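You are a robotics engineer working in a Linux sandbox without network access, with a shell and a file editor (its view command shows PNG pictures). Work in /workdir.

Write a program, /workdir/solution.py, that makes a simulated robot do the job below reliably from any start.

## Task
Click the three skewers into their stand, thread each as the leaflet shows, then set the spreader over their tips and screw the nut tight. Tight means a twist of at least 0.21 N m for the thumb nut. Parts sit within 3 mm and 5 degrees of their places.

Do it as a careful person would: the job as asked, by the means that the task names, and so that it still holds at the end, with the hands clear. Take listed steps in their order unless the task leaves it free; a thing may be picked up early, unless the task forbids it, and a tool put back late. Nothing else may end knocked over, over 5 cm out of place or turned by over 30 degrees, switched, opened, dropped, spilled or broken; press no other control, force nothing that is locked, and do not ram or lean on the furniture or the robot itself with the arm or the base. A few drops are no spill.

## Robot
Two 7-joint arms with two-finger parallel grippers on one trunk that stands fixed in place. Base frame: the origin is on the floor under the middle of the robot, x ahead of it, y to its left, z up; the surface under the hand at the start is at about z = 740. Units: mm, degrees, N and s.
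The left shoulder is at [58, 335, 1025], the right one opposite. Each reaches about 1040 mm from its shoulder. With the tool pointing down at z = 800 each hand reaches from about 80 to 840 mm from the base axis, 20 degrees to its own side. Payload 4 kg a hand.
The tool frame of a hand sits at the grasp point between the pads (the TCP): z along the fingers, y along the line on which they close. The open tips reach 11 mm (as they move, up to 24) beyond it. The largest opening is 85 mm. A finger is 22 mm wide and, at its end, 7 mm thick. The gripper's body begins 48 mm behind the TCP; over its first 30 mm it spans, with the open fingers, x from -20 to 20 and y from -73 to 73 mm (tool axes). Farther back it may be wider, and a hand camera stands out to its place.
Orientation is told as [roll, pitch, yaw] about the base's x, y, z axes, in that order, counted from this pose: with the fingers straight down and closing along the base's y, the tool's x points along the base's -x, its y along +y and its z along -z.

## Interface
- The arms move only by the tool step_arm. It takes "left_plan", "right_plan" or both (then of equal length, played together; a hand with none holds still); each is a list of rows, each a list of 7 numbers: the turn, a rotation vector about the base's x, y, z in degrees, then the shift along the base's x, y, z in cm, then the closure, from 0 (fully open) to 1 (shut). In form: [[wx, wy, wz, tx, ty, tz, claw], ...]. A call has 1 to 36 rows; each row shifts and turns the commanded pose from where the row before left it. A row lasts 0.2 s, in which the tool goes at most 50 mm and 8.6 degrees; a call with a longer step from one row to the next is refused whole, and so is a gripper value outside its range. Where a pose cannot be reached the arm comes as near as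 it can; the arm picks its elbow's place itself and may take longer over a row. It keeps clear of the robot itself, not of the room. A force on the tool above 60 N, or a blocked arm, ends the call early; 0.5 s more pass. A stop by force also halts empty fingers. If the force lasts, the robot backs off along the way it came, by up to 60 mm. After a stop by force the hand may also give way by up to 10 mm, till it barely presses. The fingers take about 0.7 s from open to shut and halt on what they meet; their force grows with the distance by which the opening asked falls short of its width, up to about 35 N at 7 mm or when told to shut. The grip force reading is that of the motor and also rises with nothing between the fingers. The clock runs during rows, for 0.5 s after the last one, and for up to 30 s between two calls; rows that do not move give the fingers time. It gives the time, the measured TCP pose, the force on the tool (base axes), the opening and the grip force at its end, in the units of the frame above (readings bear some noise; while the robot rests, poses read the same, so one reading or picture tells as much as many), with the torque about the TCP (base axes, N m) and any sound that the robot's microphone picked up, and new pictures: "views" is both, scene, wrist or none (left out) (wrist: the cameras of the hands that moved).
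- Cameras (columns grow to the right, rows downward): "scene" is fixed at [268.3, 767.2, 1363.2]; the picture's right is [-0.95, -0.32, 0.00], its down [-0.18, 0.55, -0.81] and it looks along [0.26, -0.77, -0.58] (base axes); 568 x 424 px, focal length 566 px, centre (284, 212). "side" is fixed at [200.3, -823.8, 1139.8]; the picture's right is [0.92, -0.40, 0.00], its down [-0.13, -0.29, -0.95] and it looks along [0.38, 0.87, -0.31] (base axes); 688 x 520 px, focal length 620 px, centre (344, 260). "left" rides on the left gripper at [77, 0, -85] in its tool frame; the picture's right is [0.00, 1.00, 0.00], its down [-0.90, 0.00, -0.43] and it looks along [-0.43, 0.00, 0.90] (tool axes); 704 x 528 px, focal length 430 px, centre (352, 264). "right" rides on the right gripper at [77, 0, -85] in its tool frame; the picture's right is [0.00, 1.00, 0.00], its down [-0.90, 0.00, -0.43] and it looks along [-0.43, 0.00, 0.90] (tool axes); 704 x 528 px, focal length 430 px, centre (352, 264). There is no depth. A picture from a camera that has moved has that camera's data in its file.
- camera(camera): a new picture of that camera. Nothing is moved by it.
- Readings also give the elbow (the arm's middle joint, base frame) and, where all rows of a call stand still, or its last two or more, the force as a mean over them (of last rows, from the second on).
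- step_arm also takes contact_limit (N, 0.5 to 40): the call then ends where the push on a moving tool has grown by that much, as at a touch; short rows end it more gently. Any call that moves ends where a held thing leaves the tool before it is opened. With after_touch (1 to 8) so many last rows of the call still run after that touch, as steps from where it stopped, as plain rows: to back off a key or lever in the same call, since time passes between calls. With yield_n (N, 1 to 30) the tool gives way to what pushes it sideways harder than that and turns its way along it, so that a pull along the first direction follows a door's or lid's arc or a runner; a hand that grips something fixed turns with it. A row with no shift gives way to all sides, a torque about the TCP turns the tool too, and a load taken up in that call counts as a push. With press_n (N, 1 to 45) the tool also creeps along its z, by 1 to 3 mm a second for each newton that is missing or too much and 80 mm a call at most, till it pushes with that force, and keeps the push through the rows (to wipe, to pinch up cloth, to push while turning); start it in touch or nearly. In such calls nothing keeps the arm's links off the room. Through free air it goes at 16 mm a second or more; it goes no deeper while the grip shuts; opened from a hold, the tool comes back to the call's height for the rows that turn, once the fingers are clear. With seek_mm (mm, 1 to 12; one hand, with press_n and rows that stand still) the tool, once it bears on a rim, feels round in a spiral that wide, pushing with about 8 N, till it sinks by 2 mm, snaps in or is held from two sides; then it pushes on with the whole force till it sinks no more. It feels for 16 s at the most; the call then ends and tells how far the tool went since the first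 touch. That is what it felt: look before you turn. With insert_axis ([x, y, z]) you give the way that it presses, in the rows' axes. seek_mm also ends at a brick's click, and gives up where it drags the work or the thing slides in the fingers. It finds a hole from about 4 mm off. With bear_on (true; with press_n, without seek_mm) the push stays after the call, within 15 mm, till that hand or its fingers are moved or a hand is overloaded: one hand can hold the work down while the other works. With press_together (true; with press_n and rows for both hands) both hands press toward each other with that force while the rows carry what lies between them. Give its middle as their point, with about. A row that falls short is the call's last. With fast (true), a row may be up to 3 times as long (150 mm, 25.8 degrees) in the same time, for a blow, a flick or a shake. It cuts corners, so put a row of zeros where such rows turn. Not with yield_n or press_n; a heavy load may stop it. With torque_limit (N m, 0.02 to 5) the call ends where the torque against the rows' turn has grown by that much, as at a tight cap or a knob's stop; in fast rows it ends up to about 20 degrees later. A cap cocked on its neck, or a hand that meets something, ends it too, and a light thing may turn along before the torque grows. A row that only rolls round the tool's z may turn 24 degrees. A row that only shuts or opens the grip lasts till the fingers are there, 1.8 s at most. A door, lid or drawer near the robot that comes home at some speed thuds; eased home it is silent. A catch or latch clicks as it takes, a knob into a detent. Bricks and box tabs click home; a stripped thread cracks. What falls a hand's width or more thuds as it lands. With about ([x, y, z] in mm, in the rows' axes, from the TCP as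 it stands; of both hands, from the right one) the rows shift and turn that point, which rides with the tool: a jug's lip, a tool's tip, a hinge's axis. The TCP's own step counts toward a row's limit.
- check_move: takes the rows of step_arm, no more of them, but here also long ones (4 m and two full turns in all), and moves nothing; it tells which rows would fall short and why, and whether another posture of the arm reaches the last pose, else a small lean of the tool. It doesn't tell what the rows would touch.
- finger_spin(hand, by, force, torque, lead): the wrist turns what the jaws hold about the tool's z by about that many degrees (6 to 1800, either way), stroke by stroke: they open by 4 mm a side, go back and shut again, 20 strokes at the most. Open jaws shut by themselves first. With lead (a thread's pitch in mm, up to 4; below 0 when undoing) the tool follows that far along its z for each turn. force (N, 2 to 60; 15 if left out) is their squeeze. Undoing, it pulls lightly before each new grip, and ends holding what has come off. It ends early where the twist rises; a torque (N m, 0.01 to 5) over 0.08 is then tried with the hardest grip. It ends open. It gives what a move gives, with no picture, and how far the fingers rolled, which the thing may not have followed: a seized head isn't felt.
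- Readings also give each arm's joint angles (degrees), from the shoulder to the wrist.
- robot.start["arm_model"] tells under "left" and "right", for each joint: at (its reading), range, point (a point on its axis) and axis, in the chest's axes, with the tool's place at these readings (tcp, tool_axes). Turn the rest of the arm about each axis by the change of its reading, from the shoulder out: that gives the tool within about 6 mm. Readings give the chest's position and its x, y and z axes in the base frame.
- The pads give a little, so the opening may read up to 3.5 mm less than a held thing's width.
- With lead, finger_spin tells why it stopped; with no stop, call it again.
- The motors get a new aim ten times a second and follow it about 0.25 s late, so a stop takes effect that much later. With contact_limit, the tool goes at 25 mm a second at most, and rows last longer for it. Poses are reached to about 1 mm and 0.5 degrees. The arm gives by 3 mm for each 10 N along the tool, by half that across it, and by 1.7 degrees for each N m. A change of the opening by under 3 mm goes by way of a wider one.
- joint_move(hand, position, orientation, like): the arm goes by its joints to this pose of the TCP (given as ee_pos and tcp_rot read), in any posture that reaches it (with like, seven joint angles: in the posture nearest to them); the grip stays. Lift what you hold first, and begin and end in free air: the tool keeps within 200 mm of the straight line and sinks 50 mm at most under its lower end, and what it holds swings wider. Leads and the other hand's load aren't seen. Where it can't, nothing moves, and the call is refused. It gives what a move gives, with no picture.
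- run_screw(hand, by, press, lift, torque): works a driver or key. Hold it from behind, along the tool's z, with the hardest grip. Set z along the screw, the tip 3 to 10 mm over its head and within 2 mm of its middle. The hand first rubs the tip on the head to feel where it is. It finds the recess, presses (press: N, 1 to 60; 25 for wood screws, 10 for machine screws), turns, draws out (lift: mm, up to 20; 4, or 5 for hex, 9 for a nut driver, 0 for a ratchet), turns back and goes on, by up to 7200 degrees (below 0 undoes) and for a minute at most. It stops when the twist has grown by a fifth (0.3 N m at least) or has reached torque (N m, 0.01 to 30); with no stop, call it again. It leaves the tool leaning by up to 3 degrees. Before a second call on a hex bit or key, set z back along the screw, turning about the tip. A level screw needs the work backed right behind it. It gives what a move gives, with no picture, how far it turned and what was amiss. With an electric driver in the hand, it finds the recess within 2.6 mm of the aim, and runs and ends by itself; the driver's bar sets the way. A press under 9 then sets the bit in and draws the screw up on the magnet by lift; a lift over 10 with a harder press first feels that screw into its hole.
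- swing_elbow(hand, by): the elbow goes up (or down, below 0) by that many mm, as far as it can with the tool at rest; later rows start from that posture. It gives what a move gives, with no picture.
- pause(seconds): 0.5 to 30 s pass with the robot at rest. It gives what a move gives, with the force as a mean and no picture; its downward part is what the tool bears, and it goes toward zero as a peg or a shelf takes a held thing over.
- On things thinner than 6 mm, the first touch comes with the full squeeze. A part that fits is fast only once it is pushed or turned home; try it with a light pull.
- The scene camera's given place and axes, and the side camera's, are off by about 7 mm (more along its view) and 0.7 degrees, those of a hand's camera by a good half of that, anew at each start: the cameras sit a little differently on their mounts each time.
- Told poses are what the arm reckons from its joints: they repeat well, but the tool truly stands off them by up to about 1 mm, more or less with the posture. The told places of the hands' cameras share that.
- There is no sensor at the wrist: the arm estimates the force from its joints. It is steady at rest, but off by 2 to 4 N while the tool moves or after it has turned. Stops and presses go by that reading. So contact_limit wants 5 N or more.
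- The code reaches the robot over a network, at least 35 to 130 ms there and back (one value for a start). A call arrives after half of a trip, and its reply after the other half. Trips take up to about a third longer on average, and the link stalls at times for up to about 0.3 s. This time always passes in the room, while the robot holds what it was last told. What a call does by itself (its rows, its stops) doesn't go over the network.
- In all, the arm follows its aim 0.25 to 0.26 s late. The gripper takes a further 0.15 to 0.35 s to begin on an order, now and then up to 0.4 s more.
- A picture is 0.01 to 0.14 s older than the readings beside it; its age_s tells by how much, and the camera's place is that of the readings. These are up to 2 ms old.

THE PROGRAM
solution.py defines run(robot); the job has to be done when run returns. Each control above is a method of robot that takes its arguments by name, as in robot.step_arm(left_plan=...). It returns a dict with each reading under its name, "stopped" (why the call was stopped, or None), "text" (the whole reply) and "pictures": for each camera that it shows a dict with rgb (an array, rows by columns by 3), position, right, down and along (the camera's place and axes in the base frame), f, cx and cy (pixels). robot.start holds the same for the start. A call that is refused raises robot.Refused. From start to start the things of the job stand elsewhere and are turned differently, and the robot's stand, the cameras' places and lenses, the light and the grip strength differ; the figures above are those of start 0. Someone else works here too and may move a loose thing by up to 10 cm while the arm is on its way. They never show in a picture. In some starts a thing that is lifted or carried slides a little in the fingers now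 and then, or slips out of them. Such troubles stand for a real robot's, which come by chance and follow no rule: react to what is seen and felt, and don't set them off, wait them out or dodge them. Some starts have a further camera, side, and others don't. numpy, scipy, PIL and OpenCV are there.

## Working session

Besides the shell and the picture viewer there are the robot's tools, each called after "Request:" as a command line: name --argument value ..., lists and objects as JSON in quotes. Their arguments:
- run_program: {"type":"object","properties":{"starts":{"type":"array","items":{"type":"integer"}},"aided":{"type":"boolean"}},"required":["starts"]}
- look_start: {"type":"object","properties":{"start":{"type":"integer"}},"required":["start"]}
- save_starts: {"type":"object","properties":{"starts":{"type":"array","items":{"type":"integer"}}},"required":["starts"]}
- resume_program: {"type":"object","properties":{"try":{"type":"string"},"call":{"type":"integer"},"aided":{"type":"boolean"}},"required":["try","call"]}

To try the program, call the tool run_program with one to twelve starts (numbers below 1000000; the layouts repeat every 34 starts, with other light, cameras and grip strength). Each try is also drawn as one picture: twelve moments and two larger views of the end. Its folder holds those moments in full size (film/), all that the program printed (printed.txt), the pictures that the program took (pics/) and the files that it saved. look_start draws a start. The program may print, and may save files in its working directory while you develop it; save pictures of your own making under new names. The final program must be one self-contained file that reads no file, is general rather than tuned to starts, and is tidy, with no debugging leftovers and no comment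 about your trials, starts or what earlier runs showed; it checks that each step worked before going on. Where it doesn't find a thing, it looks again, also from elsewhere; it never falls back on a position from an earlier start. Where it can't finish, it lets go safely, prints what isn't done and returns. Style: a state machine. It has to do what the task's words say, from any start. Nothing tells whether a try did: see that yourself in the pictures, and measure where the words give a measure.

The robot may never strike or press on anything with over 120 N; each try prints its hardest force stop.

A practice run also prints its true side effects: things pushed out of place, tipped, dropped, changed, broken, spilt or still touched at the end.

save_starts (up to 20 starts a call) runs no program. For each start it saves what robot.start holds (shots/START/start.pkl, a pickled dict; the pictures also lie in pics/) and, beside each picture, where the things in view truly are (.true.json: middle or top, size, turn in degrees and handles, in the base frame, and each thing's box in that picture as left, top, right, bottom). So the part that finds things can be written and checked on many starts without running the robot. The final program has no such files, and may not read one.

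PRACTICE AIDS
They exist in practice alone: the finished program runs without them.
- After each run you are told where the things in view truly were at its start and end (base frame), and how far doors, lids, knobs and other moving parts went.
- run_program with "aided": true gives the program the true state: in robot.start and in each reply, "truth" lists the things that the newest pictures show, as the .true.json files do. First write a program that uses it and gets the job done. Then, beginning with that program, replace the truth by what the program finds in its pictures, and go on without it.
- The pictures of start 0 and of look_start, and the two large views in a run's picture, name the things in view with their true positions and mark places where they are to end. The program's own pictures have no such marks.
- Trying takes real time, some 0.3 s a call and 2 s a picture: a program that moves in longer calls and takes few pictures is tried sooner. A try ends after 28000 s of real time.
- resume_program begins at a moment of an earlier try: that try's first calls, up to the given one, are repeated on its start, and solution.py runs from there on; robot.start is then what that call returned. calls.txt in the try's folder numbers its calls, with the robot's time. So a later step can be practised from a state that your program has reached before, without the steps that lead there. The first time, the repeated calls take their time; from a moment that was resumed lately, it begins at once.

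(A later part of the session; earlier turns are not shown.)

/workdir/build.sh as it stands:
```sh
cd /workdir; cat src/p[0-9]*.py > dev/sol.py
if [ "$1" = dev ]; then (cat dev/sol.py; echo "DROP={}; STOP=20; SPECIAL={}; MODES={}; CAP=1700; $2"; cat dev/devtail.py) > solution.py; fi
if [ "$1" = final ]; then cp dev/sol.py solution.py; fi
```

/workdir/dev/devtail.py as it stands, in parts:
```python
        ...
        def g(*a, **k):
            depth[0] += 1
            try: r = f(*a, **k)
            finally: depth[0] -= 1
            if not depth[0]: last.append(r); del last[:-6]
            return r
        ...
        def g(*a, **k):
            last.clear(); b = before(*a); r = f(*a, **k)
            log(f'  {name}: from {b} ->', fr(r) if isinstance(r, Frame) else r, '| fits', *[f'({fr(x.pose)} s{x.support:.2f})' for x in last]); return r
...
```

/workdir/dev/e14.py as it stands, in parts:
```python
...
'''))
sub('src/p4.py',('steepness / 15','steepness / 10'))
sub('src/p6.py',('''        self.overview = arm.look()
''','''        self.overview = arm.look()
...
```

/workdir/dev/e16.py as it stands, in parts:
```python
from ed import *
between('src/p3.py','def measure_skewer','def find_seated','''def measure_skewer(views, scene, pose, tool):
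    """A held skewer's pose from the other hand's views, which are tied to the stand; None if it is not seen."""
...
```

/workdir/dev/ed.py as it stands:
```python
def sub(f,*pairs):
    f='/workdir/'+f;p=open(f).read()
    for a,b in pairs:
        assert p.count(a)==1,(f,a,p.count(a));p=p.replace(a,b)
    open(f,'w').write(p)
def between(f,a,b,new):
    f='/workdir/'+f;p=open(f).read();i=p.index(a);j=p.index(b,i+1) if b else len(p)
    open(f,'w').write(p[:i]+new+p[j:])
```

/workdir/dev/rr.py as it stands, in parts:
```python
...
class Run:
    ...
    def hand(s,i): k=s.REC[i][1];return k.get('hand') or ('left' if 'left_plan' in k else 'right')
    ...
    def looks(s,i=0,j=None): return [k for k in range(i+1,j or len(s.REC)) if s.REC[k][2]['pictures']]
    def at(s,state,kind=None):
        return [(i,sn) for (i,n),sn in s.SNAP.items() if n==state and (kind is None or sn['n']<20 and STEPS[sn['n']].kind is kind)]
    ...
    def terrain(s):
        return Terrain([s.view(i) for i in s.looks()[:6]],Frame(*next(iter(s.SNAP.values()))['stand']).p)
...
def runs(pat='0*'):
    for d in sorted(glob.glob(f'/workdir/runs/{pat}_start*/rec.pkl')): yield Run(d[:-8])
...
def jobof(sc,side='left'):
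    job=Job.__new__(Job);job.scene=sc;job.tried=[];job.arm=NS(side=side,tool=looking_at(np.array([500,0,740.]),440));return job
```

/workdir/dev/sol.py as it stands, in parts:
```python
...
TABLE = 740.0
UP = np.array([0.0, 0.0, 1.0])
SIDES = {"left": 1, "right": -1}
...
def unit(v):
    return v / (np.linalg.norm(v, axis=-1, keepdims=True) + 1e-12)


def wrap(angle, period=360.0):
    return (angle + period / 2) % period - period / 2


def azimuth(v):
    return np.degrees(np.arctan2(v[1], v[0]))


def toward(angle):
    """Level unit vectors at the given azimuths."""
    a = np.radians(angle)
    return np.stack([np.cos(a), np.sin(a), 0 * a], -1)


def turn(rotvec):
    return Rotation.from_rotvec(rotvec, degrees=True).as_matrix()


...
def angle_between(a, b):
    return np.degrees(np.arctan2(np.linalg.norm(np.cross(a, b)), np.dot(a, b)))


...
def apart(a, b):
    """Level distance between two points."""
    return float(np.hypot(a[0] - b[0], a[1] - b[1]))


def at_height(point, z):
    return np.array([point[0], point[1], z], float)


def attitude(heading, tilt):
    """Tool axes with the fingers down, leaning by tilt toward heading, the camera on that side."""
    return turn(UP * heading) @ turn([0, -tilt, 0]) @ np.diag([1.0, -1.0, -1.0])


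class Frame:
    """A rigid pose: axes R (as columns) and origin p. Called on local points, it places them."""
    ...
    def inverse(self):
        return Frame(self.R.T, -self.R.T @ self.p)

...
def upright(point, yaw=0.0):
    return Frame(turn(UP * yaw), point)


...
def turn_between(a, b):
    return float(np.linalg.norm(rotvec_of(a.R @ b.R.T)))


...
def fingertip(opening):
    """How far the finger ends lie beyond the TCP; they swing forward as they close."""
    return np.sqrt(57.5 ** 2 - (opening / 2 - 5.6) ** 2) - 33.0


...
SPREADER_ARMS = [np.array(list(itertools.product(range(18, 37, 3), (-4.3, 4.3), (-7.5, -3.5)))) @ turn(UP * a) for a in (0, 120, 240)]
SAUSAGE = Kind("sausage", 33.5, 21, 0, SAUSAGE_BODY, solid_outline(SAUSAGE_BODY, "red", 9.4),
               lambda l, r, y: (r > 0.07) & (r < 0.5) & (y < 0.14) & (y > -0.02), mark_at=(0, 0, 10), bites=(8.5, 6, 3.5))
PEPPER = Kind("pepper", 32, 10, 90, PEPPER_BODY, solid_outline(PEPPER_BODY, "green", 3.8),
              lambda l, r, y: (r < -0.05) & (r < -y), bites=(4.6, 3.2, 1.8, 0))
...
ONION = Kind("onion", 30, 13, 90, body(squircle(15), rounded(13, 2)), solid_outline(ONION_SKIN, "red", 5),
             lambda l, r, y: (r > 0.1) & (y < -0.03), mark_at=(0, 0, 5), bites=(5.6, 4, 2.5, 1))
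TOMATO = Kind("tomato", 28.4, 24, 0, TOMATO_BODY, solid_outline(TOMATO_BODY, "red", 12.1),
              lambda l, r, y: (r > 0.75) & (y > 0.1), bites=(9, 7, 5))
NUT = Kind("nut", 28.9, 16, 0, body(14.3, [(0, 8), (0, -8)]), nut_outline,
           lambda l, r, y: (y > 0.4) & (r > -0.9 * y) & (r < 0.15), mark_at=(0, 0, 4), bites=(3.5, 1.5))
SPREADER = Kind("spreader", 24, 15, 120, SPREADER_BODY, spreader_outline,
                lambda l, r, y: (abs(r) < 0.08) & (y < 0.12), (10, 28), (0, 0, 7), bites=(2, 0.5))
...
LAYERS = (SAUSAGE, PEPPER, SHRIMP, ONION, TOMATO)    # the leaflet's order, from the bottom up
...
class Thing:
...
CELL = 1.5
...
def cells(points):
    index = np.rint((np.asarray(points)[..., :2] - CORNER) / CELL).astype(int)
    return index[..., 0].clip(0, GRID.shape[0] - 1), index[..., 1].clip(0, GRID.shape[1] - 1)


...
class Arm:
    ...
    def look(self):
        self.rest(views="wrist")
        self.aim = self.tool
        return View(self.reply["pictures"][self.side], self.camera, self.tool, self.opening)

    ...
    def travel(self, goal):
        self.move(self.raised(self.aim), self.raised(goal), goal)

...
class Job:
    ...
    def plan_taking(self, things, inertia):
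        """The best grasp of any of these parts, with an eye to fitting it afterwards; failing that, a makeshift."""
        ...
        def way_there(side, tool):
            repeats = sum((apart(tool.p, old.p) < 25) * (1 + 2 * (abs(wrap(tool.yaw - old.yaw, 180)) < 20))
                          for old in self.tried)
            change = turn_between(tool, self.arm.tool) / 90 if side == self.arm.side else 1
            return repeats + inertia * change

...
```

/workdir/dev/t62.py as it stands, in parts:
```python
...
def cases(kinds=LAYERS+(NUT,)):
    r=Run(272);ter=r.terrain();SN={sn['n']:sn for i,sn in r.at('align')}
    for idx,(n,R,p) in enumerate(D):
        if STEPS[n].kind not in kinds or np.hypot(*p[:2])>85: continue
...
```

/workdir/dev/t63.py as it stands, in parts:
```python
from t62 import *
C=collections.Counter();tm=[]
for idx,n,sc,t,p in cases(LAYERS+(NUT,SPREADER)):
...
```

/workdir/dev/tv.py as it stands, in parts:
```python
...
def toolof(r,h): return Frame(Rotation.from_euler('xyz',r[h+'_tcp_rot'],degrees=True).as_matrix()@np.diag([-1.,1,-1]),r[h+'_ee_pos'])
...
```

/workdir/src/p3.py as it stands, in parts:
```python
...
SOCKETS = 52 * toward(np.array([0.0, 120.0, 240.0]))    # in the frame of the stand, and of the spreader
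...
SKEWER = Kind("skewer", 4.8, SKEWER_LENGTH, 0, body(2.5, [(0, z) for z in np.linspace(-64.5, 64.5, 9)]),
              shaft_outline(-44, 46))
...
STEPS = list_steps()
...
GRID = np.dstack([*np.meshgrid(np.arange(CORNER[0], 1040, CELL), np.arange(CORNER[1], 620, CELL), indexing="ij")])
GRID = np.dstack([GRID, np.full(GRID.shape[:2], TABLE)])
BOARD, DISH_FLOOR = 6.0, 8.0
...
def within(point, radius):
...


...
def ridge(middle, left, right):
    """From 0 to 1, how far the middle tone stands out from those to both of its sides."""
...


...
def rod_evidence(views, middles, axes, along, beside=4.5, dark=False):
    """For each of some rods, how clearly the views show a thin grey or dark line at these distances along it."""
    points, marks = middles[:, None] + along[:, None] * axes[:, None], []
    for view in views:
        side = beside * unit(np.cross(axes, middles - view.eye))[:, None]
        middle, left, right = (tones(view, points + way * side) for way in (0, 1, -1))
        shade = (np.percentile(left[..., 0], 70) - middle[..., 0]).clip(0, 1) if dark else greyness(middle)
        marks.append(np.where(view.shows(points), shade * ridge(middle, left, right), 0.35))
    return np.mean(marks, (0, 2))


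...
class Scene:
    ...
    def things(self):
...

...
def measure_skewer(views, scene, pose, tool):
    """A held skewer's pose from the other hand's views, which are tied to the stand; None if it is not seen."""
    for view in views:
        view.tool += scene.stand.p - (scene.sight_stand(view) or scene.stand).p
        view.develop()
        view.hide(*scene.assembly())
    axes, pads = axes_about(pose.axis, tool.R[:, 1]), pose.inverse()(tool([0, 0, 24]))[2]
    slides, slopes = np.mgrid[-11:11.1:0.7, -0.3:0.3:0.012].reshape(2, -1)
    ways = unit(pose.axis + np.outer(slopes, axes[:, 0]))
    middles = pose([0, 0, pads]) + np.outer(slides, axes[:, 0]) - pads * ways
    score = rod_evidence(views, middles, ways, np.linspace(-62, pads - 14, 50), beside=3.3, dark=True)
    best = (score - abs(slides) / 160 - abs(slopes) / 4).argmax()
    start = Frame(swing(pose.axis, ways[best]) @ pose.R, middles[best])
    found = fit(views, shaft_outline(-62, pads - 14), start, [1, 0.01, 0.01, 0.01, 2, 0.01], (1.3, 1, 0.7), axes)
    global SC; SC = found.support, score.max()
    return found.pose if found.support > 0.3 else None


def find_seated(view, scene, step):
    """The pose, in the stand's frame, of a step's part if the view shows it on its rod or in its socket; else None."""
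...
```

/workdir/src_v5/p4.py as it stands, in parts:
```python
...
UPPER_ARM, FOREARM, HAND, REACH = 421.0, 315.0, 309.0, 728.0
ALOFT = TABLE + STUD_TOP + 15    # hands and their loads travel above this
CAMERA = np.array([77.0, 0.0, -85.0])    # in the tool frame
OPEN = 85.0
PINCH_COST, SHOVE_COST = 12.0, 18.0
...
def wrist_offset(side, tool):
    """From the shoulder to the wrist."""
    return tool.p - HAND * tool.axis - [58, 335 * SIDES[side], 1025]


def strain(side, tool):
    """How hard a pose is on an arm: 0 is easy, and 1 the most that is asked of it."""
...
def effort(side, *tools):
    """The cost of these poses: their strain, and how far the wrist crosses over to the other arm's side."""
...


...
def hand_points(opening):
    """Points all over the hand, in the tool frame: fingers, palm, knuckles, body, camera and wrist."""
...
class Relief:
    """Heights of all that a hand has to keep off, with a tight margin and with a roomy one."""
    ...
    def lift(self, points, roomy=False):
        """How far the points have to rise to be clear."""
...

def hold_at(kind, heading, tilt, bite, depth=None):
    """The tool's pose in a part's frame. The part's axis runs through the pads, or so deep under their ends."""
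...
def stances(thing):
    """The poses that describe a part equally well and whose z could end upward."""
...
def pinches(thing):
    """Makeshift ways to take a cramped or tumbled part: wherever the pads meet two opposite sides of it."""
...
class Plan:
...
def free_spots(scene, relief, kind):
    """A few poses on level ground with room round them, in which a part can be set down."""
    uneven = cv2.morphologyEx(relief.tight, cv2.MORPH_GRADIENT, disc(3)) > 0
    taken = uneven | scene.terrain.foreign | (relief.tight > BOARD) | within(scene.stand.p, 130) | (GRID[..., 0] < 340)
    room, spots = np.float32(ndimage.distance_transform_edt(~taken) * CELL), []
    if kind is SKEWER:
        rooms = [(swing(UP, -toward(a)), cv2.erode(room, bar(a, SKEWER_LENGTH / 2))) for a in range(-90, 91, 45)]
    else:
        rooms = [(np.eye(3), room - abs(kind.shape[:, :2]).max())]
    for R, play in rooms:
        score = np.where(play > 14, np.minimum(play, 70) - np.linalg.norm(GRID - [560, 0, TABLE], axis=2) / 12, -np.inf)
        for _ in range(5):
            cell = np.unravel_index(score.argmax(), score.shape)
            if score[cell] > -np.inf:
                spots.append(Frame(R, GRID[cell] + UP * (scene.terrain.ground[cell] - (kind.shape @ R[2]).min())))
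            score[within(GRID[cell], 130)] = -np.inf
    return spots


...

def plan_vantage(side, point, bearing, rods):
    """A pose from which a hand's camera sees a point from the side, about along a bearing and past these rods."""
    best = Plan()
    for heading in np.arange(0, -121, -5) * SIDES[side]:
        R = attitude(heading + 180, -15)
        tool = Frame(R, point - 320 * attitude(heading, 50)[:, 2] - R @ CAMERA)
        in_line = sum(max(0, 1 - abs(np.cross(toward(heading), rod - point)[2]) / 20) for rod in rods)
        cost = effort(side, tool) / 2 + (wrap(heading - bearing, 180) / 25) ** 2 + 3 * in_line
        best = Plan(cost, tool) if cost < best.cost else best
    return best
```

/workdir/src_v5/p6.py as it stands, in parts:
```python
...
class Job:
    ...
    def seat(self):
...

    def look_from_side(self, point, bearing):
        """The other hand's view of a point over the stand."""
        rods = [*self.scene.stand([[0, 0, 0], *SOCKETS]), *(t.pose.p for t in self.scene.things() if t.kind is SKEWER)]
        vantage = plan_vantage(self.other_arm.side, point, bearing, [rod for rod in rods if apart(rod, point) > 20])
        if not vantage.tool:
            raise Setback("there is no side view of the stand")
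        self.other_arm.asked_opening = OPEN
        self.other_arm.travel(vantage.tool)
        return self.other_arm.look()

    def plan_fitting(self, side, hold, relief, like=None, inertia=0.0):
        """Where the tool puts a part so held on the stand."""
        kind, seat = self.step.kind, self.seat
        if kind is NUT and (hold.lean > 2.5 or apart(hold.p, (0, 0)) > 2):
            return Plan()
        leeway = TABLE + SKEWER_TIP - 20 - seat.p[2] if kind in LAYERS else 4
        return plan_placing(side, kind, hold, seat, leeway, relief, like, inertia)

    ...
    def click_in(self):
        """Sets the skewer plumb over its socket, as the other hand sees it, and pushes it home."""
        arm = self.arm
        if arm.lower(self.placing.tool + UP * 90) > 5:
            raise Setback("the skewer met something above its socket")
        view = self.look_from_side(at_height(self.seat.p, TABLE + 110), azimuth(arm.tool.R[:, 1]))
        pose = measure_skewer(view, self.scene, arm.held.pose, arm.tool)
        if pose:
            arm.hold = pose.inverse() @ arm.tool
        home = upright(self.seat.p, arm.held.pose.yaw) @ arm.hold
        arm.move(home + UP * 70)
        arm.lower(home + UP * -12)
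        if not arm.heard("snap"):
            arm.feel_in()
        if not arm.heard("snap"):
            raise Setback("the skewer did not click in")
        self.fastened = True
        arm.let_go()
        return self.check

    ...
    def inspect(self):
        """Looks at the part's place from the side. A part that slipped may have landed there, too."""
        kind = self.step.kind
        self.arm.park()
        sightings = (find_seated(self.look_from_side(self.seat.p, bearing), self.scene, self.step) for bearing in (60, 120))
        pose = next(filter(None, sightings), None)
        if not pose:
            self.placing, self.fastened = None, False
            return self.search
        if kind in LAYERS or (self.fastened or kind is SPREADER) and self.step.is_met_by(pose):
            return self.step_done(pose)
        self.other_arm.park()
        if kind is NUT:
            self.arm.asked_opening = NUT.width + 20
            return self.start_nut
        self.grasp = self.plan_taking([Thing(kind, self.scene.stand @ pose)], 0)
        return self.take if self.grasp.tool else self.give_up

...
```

View /workdir/view/a.png

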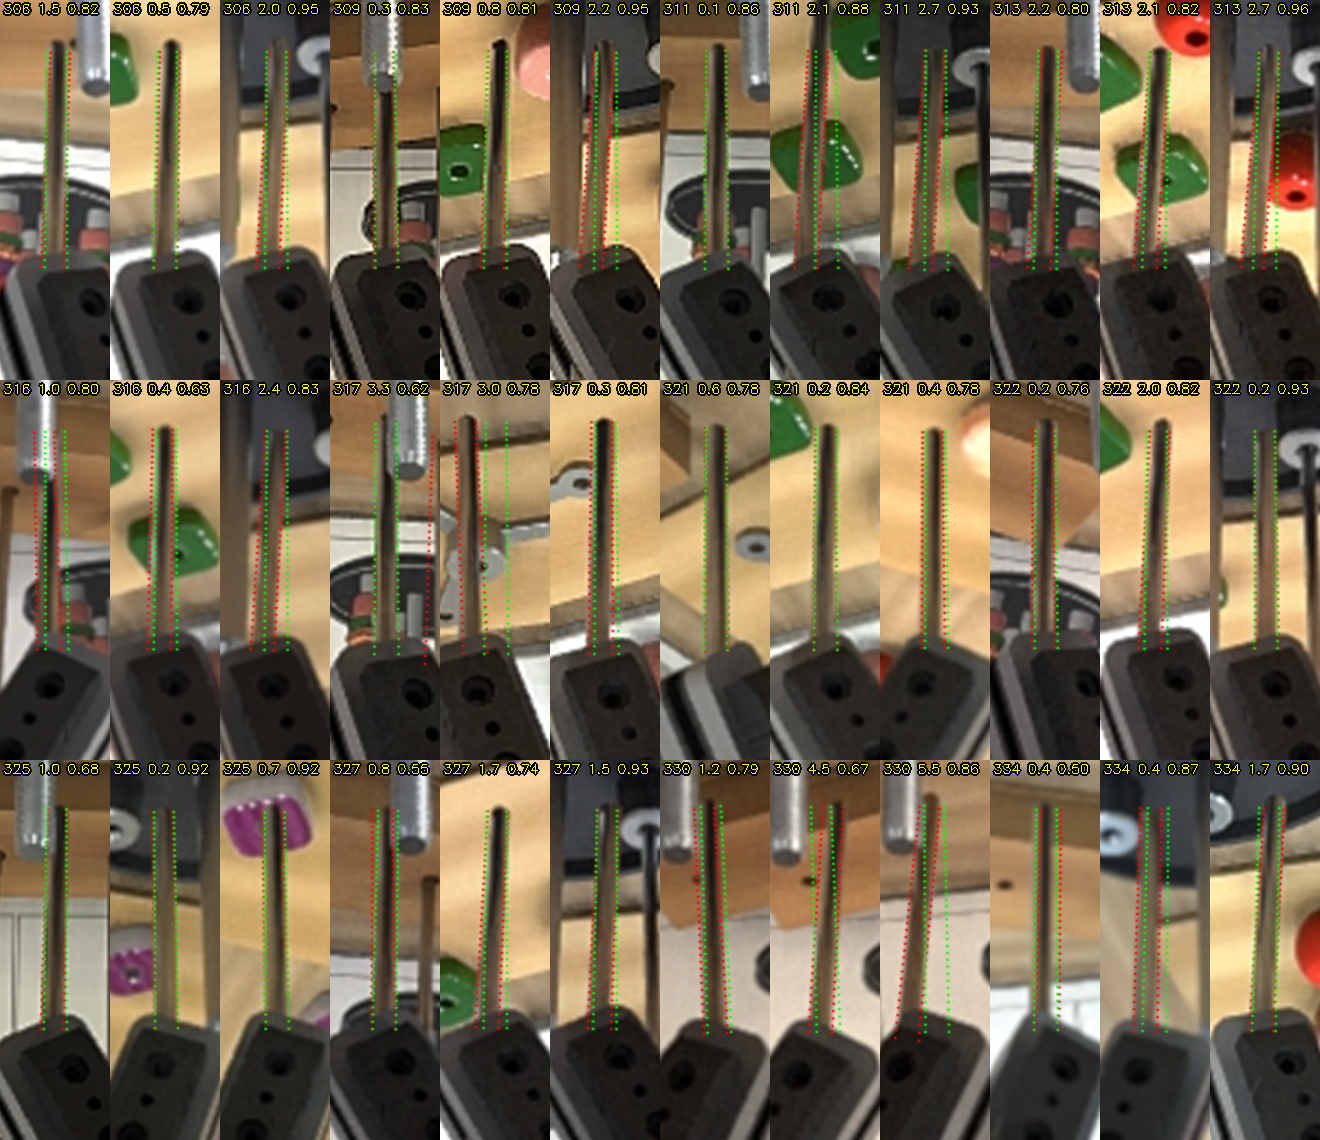

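```bash
cd /workdir && cat > dev/e17.py <<'E'
from ed import *
sub('src/p3.py',('shade * ridge(middle, left, right), 0.35))','shade * ridge(middle, left, right), 0.1 if dark else 0.35))'),
 ('    global SC; SC = found.support, score.max()\n',''))
between('src/p4.py','def plan_vantage',None,'''def plan_vantages(side, point, bearing, post, rods):
    """Two poses from which a hand's camera sees a point from the side, about along a bearing and past these rods."""
    options = []
    for heading in np.arange(0, -121, -5) * SIDES[side]:
        R = attitude(heading + 180, -15)
        tool = Frame(R, point - 320 * attitude(heading, 50)[:, 2] - R @ CAMERA)
        in_line = sum(weight * max(0, 1 - abs(np.cross(toward(heading), rod - point)[2]) / 18)
                      for weight, rod in [(12, post), *((2, rod) for rod in rods)] if apart(rod, point) > 20)
        options.append((effort(side, tool) / 2 + (wrap(heading - bearing, 180) / 25) ** 2 + in_line, tool))
    tools = [tool for cost, tool in sorted(options, key=lambda option: option[0]) if cost < np.inf]
    return tools[:1] + [tool for tool in tools if turn_between(tool, tools[0]) > 12][:1]
''')
sub('src/p4.py',
 ('''    taken = uneven | scene.terrain.foreign | (relief.tight > BOARD) | within(scene.stand.p, 130) | (GRID[..., 0] < 340)
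''','''    handy = (within(SHOULDER_JOINT, 650) | within(SHOULDER_JOINT * [1, -1, 1], 650)) & (GRID[..., 0] > 340)
    taken = uneven | scene.terrain.foreign | (relief.tight > BOARD) | within(scene.stand.p, 130)
'''),
 ('score = np.where(play > 14, ','score = np.where(handy & (play > 14), '),
 ('"""A few poses on level ground with room round them, in which a part can be set down."""','"""A few poses on level ground, within easy reach and with room round them, in which a part can be set down."""'),
 ('- [58, 335 * SIDES[side], 1025]','- SHOULDER_JOINT * [1, SIDES[side], 1]'),
 ('ALOFT = TABLE','SHOULDER_JOINT = np.array([58.0, 335.0, 1025.0])    # of the left arm\nALOFT = TABLE'))
between('src/p6.py','    def look_from_side','    def plan_fitting','''    def looks_from_side(self, point, bearing):
        """The other hand's views of a point over the stand, one after the other."""
        scene, arm = self.scene, self.other_arm
        rods = [*scene.stand(SOCKETS[:len(scene.done)]), *(t.pose.p for t in scene.things() if t.kind is SKEWER)]
        arm.asked_opening = OPEN
        for vantage in plan_vantages(arm.side, point, bearing, scene.stand.p, rods):
            arm.travel(vantage)
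            yield arm.look()

''')
sub('src/p6.py',
 ('''        view = self.look_from_side(at_height(self.seat.p, TABLE + 110), azimuth(arm.tool.R[:, 1]))
        pose = measure_skewer(view, ''','''        views = list(self.looks_from_side(at_height(self.seat.p, TABLE + 110), azimuth(arm.tool.R[:, 1])))
        pose = measure_skewer(views, '''),
 ('''        sightings = (find_seated(self.look_from_side(self.seat.p, bearing), self.scene, self.step) for bearing in (60, 120))
''','''        views = self.looks_from_side(self.seat.p, 60 * SIDES[self.arm.side])
        sightings = (find_seated(view, self.scene, self.step) for view in views)
'''))
E
cd dev && python e17.py && cd .. && sh build.sh && cd dev && cat > t76.py <<'E'
from rr import *
for r in runs(sys.argv[1]):
  for i,sn in r.at('click_in')[:3]:
    j=r.looks(i)[0];sc=r.scene(sn);tool=toolof(r.REC[j-2][2],sn['side']);side=r.hand(j);pt=at_height(sc.stand(STEPS[sn['n']].seat.p),850)
    rods=[*sc.stand(SOCKETS[:len(sc.done)]),*(t.pose.p for t in sc.things() if t.kind is SKEWER)];b=wrap(azimuth(tool.R[:,1]),180)
    print(r.name,side[0],round(b),[(round(wrap(t.yaw)),round(strain(side,t),1).__float__()) for t in plan_vantages(side,pt,b,sc.stand.p,rods)],end=' | ')
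  print()
E
python t76.py 015
```

```text
306 r -15 [(110, 1.0), (10, 1.0)] | 306 r 60 [(70, 0.9), (85, 0.8)] | 306 r 75 [(80, 0.7), (100, 0.6)] | 
309 r -15 [(90, 0.8), (60, 1.0)] | 309 r 61 [(70, 0.9), (85, 0.8)] | 309 r 60 [(80, 0.8), (100, 0.6)] | 
311 r -5 [(55, 1.0), (5, 1.0)] | 311 r 70 [(75, 0.8), (90, 0.7)] | 311 r 70 [(75, 0.8), (95, 0.6)] | 
313 r 0 [(55, 1.0), (10, 1.0)] | 313 r 60 [(65, 1.0), (80, 0.8)] | 313 r 75 [(80, 0.7), (100, 0.6)] | 
316 l 0 [(-50, 1.0), (-65, 0.8)] | 316 r 60 [(65, 1.0), (80, 0.8)] | 316 r 75 [(80, 0.7), (100, 0.6)] | 
317 r -15 [(110, 0.9), (95, 0.6)] | 317 r 75 [(80, 0.7), (95, 0.6)] | 317 r 60 [(65, 0.9), (80, 0.8)] | 
321 r 0 [(50, 1.0), (65, 0.8)] | 321 r 60 [(65, 0.9), (80, 0.8)] | 321 l -60 [(-65, 0.9), (-80, 0.8)] | 
322 r -15 [(15, 1.0), (105, 0.9)] | 322 r 60 [(70, 0.9), (85, 0.8)] | 322 r 75 [(80, 0.8), (100, 0.6)] | 
325 r -11 [(110, 0.8), (50, 1.0)] | 325 l -71 [(-80, 0.7), (-95, 0.6)] | 325 l -71 [(-75, 0.9), (-95, 0.7)] | 
327 r 0 [(55, 1.0), (70, 0.8)] | 327 r 60 [(65, 0.9), (80, 0.8)] | 327 r 75 [(80, 0.7), (100, 0.5)] | 
330 l 15 [(-10, 1.0), (-90, 0.8)] | 330 l 0 [(-60, 1.0), (-10, 1.0)] | 330 l 14 [(-10, 1.0), (-90, 0.8)] | 
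334 l -31 [(-10, 0.9), (-55, 1.0)] | 334 l 74 [(-115, 0.4), (-70, 0.8)] | 334 r 59 [(70, 0.8), (85, 0.7)] | 
```

```bash
cd /workdir && cat > dev/e18.py <<'E'
from ed import *
between('src/p4.py','def plan_vantages',None,'''def plan_vantages(side, point, bearing, post, rods):
    """Two poses from which a hand's camera sees a point from the side, about along a bearing and past these rods."""
    options = []
    for heading, squint in itertools.product(np.arange(0, -121, -5) * SIDES[side], (0, -10, 10, -20, 20)):
        R = attitude(heading + squint + 180, -15)
        tool = Frame(R, point - 320 * attitude(heading, 50)[:, 2] - R @ CAMERA)
        in_line = sum(weight * max(0, 1 - abs(np.cross(toward(heading), rod - point)[2]) / 18)
                      for weight, rod in [(12, post), *((2, rod) for rod in rods)] if apart(rod, point) > 20)
        cost = effort(side, tool) / 2 + (wrap(heading - bearing, 180) / 25) ** 2 + in_line + abs(squint) / 30
        options += [(cost, heading, tool)] if cost < np.inf else []
    options.sort(key=lambda option: option[0])
    others = [option for option in options if abs(option[1] - options[0][1]) >= 10]
    return [tool for _, _, tool in options[:1] + others[:1]]
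''')
E
cd dev && python e18.py && cd .. && sh build.sh && cd dev && sed -i 's/(round(wrap(t.yaw)),/(round(azimuth(pt-t(CAMERA))),round(wrap(t.yaw)),/' t76.py && python t76.py 015
```

```text
306 r -15 [(20, 10, 1.0), (110, 110, 1.0)] | 306 r 60 [(70, 70, 0.9), (60, 70, 0.9)] | 306 r 75 [(80, 80, 0.7), (100, 100, 0.6)] | 
309 r -15 [(20, 10, 1.0), (45, 65, 1.0)] | 309 r 61 [(70, 70, 0.9), (60, 70, 1.0)] | 309 r 60 [(80, 80, 0.8), (100, 100, 0.6)] | 
311 r -5 [(15, 5, 1.0), (40, 60, 1.0)] | 311 r 70 [(75, 75, 0.8), (85, 85, 0.8)] | 311 r 70 [(75, 75, 0.8), (95, 95, 0.6)] | 
313 r 0 [(20, 10, 1.0), (45, 65, 1.0)] | 313 r 60 [(65, 65, 1.0), (75, 75, 0.9)] | 313 r 75 [(80, 80, 0.7), (100, 100, 0.6)] | 
316 l 0 [(-35, -55, 1.0), (-45, -55, 0.9)] | 316 r 60 [(65, 65, 1.0), (75, 75, 0.9)] | 316 r 75 [(80, 80, 0.7), (100, 100, 0.6)] | 
317 r -15 [(20, 0, 1.0), (110, 110, 0.9)] | 317 r 75 [(80, 80, 0.7), (70, 70, 0.8)] | 317 r 60 [(65, 65, 0.9), (75, 75, 0.8)] | 
321 r 0 [(20, 0, 1.0), (40, 60, 0.9)] | 321 r 60 [(65, 65, 0.9), (75, 75, 0.8)] | 321 l -60 [(-65, -65, 0.9), (-75, -75, 0.8)] | 
322 r -15 [(20, 10, 1.0), (105, 105, 0.9)] | 322 r 60 [(70, 70, 0.9), (60, 70, 1.0)] | 322 r 75 [(80, 80, 0.8), (100, 100, 0.6)] | 
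325 r -11 [(35, 55, 1.0), (45, 55, 0.9)] | 325 l -71 [(-80, -80, 0.7), (-90, -90, 0.6)] | 325 l -71 [(-75, -75, 0.9), (-65, -65, 1.0)] | 
327 r 0 [(25, 5, 1.0), (40, 60, 1.0)] | 327 r 60 [(65, 65, 0.9), (75, 75, 0.8)] | 327 r 75 [(80, 80, 0.7), (100, 100, 0.5)] | 
330 l 15 [(-20, -10, 1.0), (-45, -65, 1.0)] | 330 l 0 [(-20, -10, 1.0), (-45, -65, 1.0)] | 330 l 14 [(-20, -10, 1.0), (-45, -65, 1.0)] | 
334 l -31 [(-10, -10, 0.9), (-55, -55, 1.0)] | 334 l 74 [(-115, -115, 0.4), (-70, -70, 0.8)] | 334 r 59 [(70, 70, 0.8), (80, 80, 0.7)] | 
```

```bash
cd /workdir && cat > dev/e19.py <<'E'
from ed import *
between('src/p4.py','def pinches','@dataclass','''def pinches(thing):
    """Makeshift ways to take a cramped or tumbled part: wherever the pads meet two opposite sides of it."""
    ways, poses = [], stances(thing)
    handles, widest = (SPREADER_ARMS, 12) if thing.kind is SPREADER else ([thing.kind.shape], OPEN)
    for points, heading in itertools.product(map(thing.pose, handles), range(0, 360, 15)):
        across = (points - points.mean(0)) @ toward(heading + 90)
        middle = upright(points.mean(0) + toward(heading + 90) * (across.max() + across.min()) / 2)
        faces = points[across < across.min() + 1], points[across > across.max() - 1]
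        wobble = np.ptp(across) - np.ptp(points @ toward(heading + np.arange(60, 121, 10)).T, axis=0).min()
        tilts = range(-60, 61, 15) if np.ptp(across) < widest else ()
        for tilt, bite, depth in itertools.product(tilts, (6, 4, 2, -5), (None, 3, -5) if wobble < 2 else (None,)):
            tool = middle @ hold_at(thing.kind, heading, tilt, bite, depth)
            on_pads = [face[(abs(face - [0, 0, 5]) < [8, OPEN, 15]).all(1)] for face in map(tool.inverse(), faces)]
            if all(map(len, on_pads)):
                skew = angle_between(on_pads[0].mean(0) - on_pads[1].mean(0), [0, 1, 0])
                stance = min(poses, key=lambda pose: pose.axis @ tool.axis)
                steepness = max(angle_between(stance.axis, -tool.axis) - 60, 0)
                cost = PINCH_COST + (skew / 10) ** 2 + (17 - bite - (depth or 11)) / 7 + steepness / 10 + abs(tilt) / 60
                ways.append((cost + wobble, round(np.ptp(across)), stance, stance.inverse() @ tool))
    return sorted(ways, key=lambda way: way[0])


''')
E
cd dev && python e19.py && cd .. && sh build.sh && cd dev && cat > t77.py <<'E'
from rr import *
for k,R in [(k,np.eye(3)) for k in LAYERS+(NUT,)]+[(k,turn([90,0,0])) for k in (SAUSAGE,PEPPER,ONION,TOMATO,NUT)]:
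    t=Thing(k,Frame(R,[500,0,750]));C=collections.Counter()
    for c,w,st,h in pinches(t):
        tool=st@h;P=tool(hand_points(w))-t.pose.p;P=P[P[:,2]<3];a=toward(azimuth(tool.axis))
        if tool.lean>10: C[(int(np.round((P@a).max()/4)*4) if len(P) else 'high')]+=1
    print(k.name,round(t.pose.lean),dict(C))
E
python t77.py
```

```text
sausage 0 {12: 144, 16: 48, 8: 192, 4: 240, 0: 192, 'high': 168, -4: 288, -8: 48, -120: 24}
pepper 0 {12: 168, 16: 24, 8: 144, 4: 248, 0: 32, -4: 56, -8: 16}
shrimp 0 {16: 102, 12: 128, 8: 162, 4: 180, 0: 56, -4: 10}
onion 0 {12: 168, 16: 24, 8: 144, 4: 248, 0: 32, -4: 48, -8: 32}
tomato 0 {12: 144, 16: 48, 8: 192, 4: 240, 0: 72}
nut 0 {12: 144, 16: 48, 8: 192, 4: 240, 0: 192, -4: 240, -8: 48}
sausage 90 {16: 64, 8: 176, 0: 32, 12: 132, -4: 60, -8: 20, 4: 108, 'high': 32, -120: 2, -12: 20, -128: 2}
pepper 90 {16: 56, 8: 168, 4: 116, 0: 32, 12: 108, -4: 56, -8: 20, 'high': 86, -120: 6, -12: 20, -128: 2, -136: 2}
onion 90 {16: 56, 8: 192, 4: 132, 0: 32, 12: 116, -4: 56, -8: 20, 'high': 72, -120: 6, -12: 20, -128: 2}
tomato 90 {16: 48, 8: 200, 4: 212, 0: 28, 12: 144, 'high': 14, -4: 28, -8: 8, -120: 2}
nut 90 {16: 44, 8: 144, 0: 36, 12: 100, -4: 52, -8: 24, 4: 72, 'high': 28, -120: 2, -12: 12, -128: 2}
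```

```bash
cd /workdir && cat > dev/e20.py <<'E'
from ed import *
sub('src/p4.py',
 ('''        faces = points[across < across.min() + 1], points[across > across.max() - 1]
''','''        faces = face_of(points, heading - 90), face_of(points, heading + 90)
'''),
 ('def pinches(thing):','''def face_of(points, angle):
    """The points on which a pad can bear from this azimuth: all of a flat side, or just the crown of a round one."""
    height = points @ toward(angle)
    side, crown = (points[height > height.max() - depth] for depth in (1, 0.15))
    return side if np.ptp(side @ toward(angle + 90)) > 15 else crown


def pinches(thing):'''))
E
cd dev && python e20.py && cd .. && sh build.sh && cd dev && python t77.py && cat two.sh && (python t63.py 0 & python t63.py 1; wait)
```

```text
sausage 0 {12: 144, 16: 48, 8: 192, 4: 192, 0: 72, -4: 24}
pepper 0 {12: 168, 16: 24, 8: 112, 4: 136, 0: 32, -4: 56, -8: 16}
shrimp 0 {16: 96, 12: 98, 8: 130, 4: 86, 0: 2}
onion 0 {12: 168, 16: 24, 8: 128, 4: 184, 0: 32, -4: 48, -8: 32}
tomato 0 {12: 96, 16: 48, 8: 192, 4: 192}
nut 0 {12: 144, 16: 48, 8: 192, 4: 192, 0: 72, -4: 24}
sausage 90 {16: 24, 8: 64, 0: 32, 12: 52, -4: 60, -8: 20, 4: 28, 'high': 32, -120: 2, -12: 20, -128: 2}
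pepper 90 {16: 40, 8: 112, 4: 92, 0: 32, 12: 92, -4: 40, 'high': 38, -120: 2, -8: 16, -12: 20, -128: 2, -136: 2}
onion 90 {16: 40, 8: 128, 4: 116, 0: 32, 12: 100, -4: 48, 'high': 32, -120: 2, -8: 16, -12: 20, -128: 2}
tomato 90 {16: 40, 8: 140, 4: 28, 12: 64, 0: 12, 'high': 14, -4: 28, -8: 8, -120: 2}
nut 90 {16: 20, 8: 64, 0: 36, 12: 36, -4: 52, -8: 24, 4: 24, 'high': 28, -120: 2, -12: 12, -128: 2}
cd /workdir/dev; export OMP_NUM_THREADS=1 OPENBLAS_NUM_THREADS=1; python "$@" 0 > /tmp/a0.txt 2>&1 & python "$@" 1 > /tmp/a1.txt 2>&1; wait; cat /tmp/a0.txt /tmp/a1.txt
p sau r67a-33l90 c17 w22 down29 | p sau r65a20l90 c15 w33 down15 | p sau r33a38l0 c17 w32 down0 | s sau r30a31l0 c23 d8 | s sau r35a-52l90 c21 d4 | s sau r31a47l90 c21 d4 | s sau r25a34l0 c22 d3 | s sau r29a-45l90 c21 d4 | s sau r24a-26l60 c23 d6 | s pep r34a-59l0 c24 d8 | s sau r21a10l90 c26 d30 | p pep r44a58l0 c18 w32 down0 | s pep r31a-36l0 c23 d8 | s pep r44a31l64 c21 d8 | s shr r34a41l0 c23 d3 | s pep r41a-35l0 c23 d9 | s shr r25a-41l40 c23 d3 | s pep r35a35l0 c23 d6 | s shr r61a40l0 c24 d8 | s pep r27a15l67 c26 d30 | s pep r58a29l90 c21 d6 | s shr r34a-35l0 c23 d6 | s oni r49a-39l0 c21 d4 | s shr r75a14l84 c22 d9 | s oni r48a34l90 c21 d6 | s shr r39a-55l0 c23 d2 | s oni r22a27l0 c28 d30 | s shr r38a53l0 c22 d6 | s oni r22a-42l0 c26 d29 | s oni r42a-50l0 c23 d4 | s shr r16a58l81 c25 d3 | s tom r33a48l0 c22 d3 | p shr r61a-38l0 c18 w41 down0 | X tom r47a-57l0 cinf  | s oni r28a-50l0 c24 d8 | s tom r70a20l80 c22 d4 | s oni r27a53l0 c24 d8 | s tom r62a26l80 c21 d4 | s oni r32a44l0 c22 d3 | s oni r49a-51l90 c23 d5 | s tom r46a47l83 c21 d5 | p oni r61a-38l90 c18 w14 down29 | p tom r68a48l87 c15 w30 down18 | s oni r26a7l90 c26 d28 | s tom r69a-23l67 c23 d1 | s oni r29a-2l90 c27 d29 | s tom r53a32l0 c21 d4 | s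 tom r68a21l0 c24 d6 | p tom r61a29l87 c17 w30 down1 | p tom r66a-49l87 c14 w29 down15 | s tom r54a37l0 c21 d6 | p tom r70a-35l87 c14 w29 down20 | s tom r25a-12l16 c27 d28 | s tom r37a-47l79 c21 d4 | s spr r38a-34l64 c20 d9 | p tom r71a38l80 c17 w30 down12 | X spr r23a-14l0 cinf  | s tom r25a-8l83 c27 d29 | s spr r53a33l0 c22 d11 | s tom r67a22l80 c22 d4 | s spr r26a4l76 c25 d3 | s spr r47a35l5 c21 d6 | X spr r20a3l61 cinf  | s nut r68a-22l28 c24 d3 | s spr r32a-39l46 c21 d9 | s nut r59a-36l0 c23 d6 | s spr r18a-29l74 c23 d3 | p nut r66a-54l90 c20 w16 down29 | s nut r77a-26l87 c22 d8 | Counter({'grasp': 28, 'shove': 25, 'pinch': 5, 'X': 2}) 0.8870325009028117 1.9680519104003906
X nut r35a-26l90 cinf  | s nut r63a39l0 c23 d15 | Counter({'shove': 30, 'grasp': 22, 'pinch': 7, 'X': 2}) 0.9083206731764997 2.363283157348633
```

```bash
cd /workdir && cat > dev/e21.py <<'E'
from ed import *
between('src/p4.py','def plan_shove','def plan_placing','''def fingertip_pokes():
    """Poses of the closed hand with a corner of its fingertips lowest, and at the origin."""
    corners = np.array(list(itertools.product((-11, 11), (-7.5, 7.5), [fingertip(0)])))
    turns = (attitude(heading, tilt) @ turn(UP * roll)
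             for heading, tilt, roll in itertools.product(range(0, 360, 20), (25, 40, 55), range(45, 360, 90)))
    return [Frame(R, -min(corners @ R.T, key=lambda corner: corner[2])) for R in turns]


def plan_shove(thing, scene, way_there):
    """How the closed fingertips push a cramped part, or draw it along by its hole, to where there is more room."""
    place, best = thing.pose.p, Plan()
    others, everything = Relief(scene, but=thing), Relief(scene)
    level = scene.terrain.ground[cells(place)]
    to_low, to_tall = (ndimage.distance_transform_edt(others.tight < level + step) * CELL for step in (3, 18))
    room = np.minimum(to_low + 24, to_tall).clip(max=55)
    for way, behind in itertools.product(toward(np.arange(0, 360, 20)), (0, 22, 28, 36)):
        gain, length = max((room[cells(place + length * way)] - room[cells(place)], length) for length in (6, 12, 18, 24))
        shove = way * (length + max(behind - 16, 3))
        for poke in fingertip_pokes() if gain > 2 else ():
            tool = poke + (place - behind * way + UP * (-2 if behind else thing.rise - 1))
            points = tool(hand_points(0))
            if (everything if behind else others).lift(points) > 1:
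                continue
            free = min(np.nonzero([others.lift(points + part / 8 * shove) > 2 for part in range(1, 9)])[0] + 1, default=8) / 8
            doubt = 0 if behind else 3 * (thing.pose.lean > 30) + 2 * max(0, way @ unit(at_height(tool.axis, 0)) + 0.5)
            base = SHOVE_COST + 20 / gain / free ** 2 + doubt + tool.lean / 40
            for side in SIDES if base < best.cost else ():
                cost = base + way_there(side, tool) + effort(side, tool, tool + shove)
                best = Plan(cost, tool, side, 0, thing, shove=free * shove) if cost < best.cost else best
    return best


''')
E
cd dev && python e21.py && cd .. && sh build.sh && cd dev && cat > t78.py <<'E'
from t62 import *
C=collections.Counter();tm=[]
def settle(sc,t,d):
    for k in range(12):
        t.pose=t.pose+d/12
        for it in range(3):
            V=sc.stand.inverse()(t.vertices);c=sc.stand.inverse()(t.pose.p);m=np.zeros(3)
            e=np.hypot(*V[V[:,2]<16,:2].T).max()-78
            if e>0: m-=e*unit(at_height(c,0))
            for q,r in [(np.zeros(3),6.5)]+[(s,9.5) for s in SOCKETS]:
                u=unit(at_height(c-q,0));e=r-((V-q)@u).min()
                if e>0: m+=e*u
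            t.pose=t.pose+sc.stand.R@m
for idx,n,sc,t,p in cases(LAYERS+(NUT,)):
    if idx%4!=int(sys.argv[1]): continue
    job=jobof(sc);H=[]
    for k in range(5):
        t0=time.time();g=job.plan_taking([t],.2);tm.append(time.time()-t0);p=sc.stand.inverse()(t.pose.p)
        key='X' if not g.tool else 'shove' if g.shove is not None else 'pinch' if g.makeshift else 'grasp';H.append(f'r{np.hypot(*p[:2]):.0f}a{azimuth(p):.0f}')
        if key!='shove': break
        job.tried.append(g.tool);d=apart(g.tool([0,0,24]),t.pose.p);L=np.linalg.norm(g.shove)-(3 if d<15 else d-26);settle(sc,t,unit(g.shove)*max(L,0))
    C[key,k]+=1
    if key in('X','shove'): print(key[0],t.kind.name[:3],n,f'l{t.pose.lean:.0f}',*H[:1],*H[1:][-1:],end=' | ',flush=True)
print(sorted(C.items()),np.mean(tm),max(tm))
E
sh two.sh t78.py
```

```text
X oni 12 l0 r49a81 r26a62 | s oni 13 l0 r22a147 r23a150 | s oni 14 l0 r22a-162 r23a-166 | s tom 16 l80 r70a140 r28a91 | X nut 19 l28 r68a98 r36a85 | [(('X', 1), 1), (('X', 2), 1), (('grasp', 0), 28), (('grasp', 1), 9), (('grasp', 2), 1), (('grasp', 3), 2), (('pinch', 0), 5), (('pinch', 1), 3), (('pinch', 3), 2), (('pinch', 4), 1), (('shove', 4), 3)] 1.3936612181144186 3.5832908153533936
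X pep 8 l67 r27a135 r64a59 | s shr 10 l81 r16a178 r17a178 | X oni 12 l0 r32a44 | s oni 13 l90 r26a7 r35a36 | s oni 13 l90 r29a118 r24a92 | X tom 15 l0 r68a-99 r30a-82 | s tom 16 l16 r25a108 r25a150 | s tom 17 l83 r25a-128 r29a-83 | s tom 17 l80 r67a142 r46a162 | X nut 19 l90 r35a94 | [(('X', 0), 2), (('X', 3), 1), (('X', 4), 1), (('grasp', 0), 20), (('grasp', 1), 7), (('grasp', 2), 2), (('pinch', 0), 7), (('pinch', 1), 5), (('pinch', 2), 4), (('shove', 4), 6)] 1.4409314198927445 3.807112216949463
```

```bash
cd /workdir; ls; ls src dev runs | head -150; wc -l src/*.py; cat build.sh
```

```text
build.sh
dev
pics
runs
shots
solution.py
src
src_v0
src_v1
src_v2
src_v3
src_v4
src_v5
start0
view
dev:
ba.py
ba0.pkl
cache
cal1.py
cal2.py
cal3.py
cal_ba.pkl
col.py
devtail.py
drops.py
ds.py
dset.py
e1.py
e10.py
e11.py
e12.py
e13.py
e14.py
e15.py
e16.py
e17.py
e18.py
e19.py
e2.py
e20.py
e21.py
e3.py
e4.py
e5.py
e6.py
e7.py
e8.py
e9.py
ed.py
fin.py
geo.py
leaf.py
lg.sh
lib0.py
meas.py
mock.py
mont.py
p2_with_ba.py
pads.py
rod.py
rr.py
sheet.py
sol.py
sol_.py
t1.py
t10.py
t11.py
t12.py
t13.py
t14.py
t15.py
t16.py
t17.py
t18.py
t19.py
t2.py
t20.py
t21.py
t22.py
t23.py
t24.py
t25.py
t26.py
t27.py
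t28.py
t29.py
t3.py
t30.py
t31.py
t32.py
t33.py
t34.py
t35.py
t36.py
t37.py
t38.py
t39.py
t4.py
t40.py
t41.py
t42.py
t43.py
t44.py
t45.py
t46.py
t47.py
t48.py
t49.py
t5.py
t50.py
t51.py
t52.py
t53.py
t54.py
t55.py
t56.py
t57.py
t58.py
t59.py
t6.py
t60.py
t61.py
t62.py
t63.py
t64.py
t7.py
t70.py
t71.py
t72.py
t73.py
t74.py
t75.py
t76.py
t77.py
t78.py
t8.py
t9.py
tilted.py
truths.py
tv.py
two.sh

runs:
003_start0
004_start0
005_start0
006_start34
006_start68
007_start102
007_start136
007_start34
007_start68
008_start1
008_start17
008_start18
008_start20
008_start22
008_start23
008_start28
008_start30
008_start31
008_start32
008_start33
008_start4
  122 src/p1.py
  255 src/p2.py
  637 src/p3.py
  315 src/p4.py
  139 src/p5.py
  418 src/p6.py
 1886 total
cd /workdir; cat src/p[0-9]*.py > dev/sol.py
if [ "$1" = dev ]; then (cat dev/sol.py; echo "DROP={}; STOP=20; SPECIAL={}; MODES={}; CAP=1700; $2"; cat dev/devtail.py) > solution.py; fi
if [ "$1" = final ]; then cp dev/sol.py solution.py; fi
```

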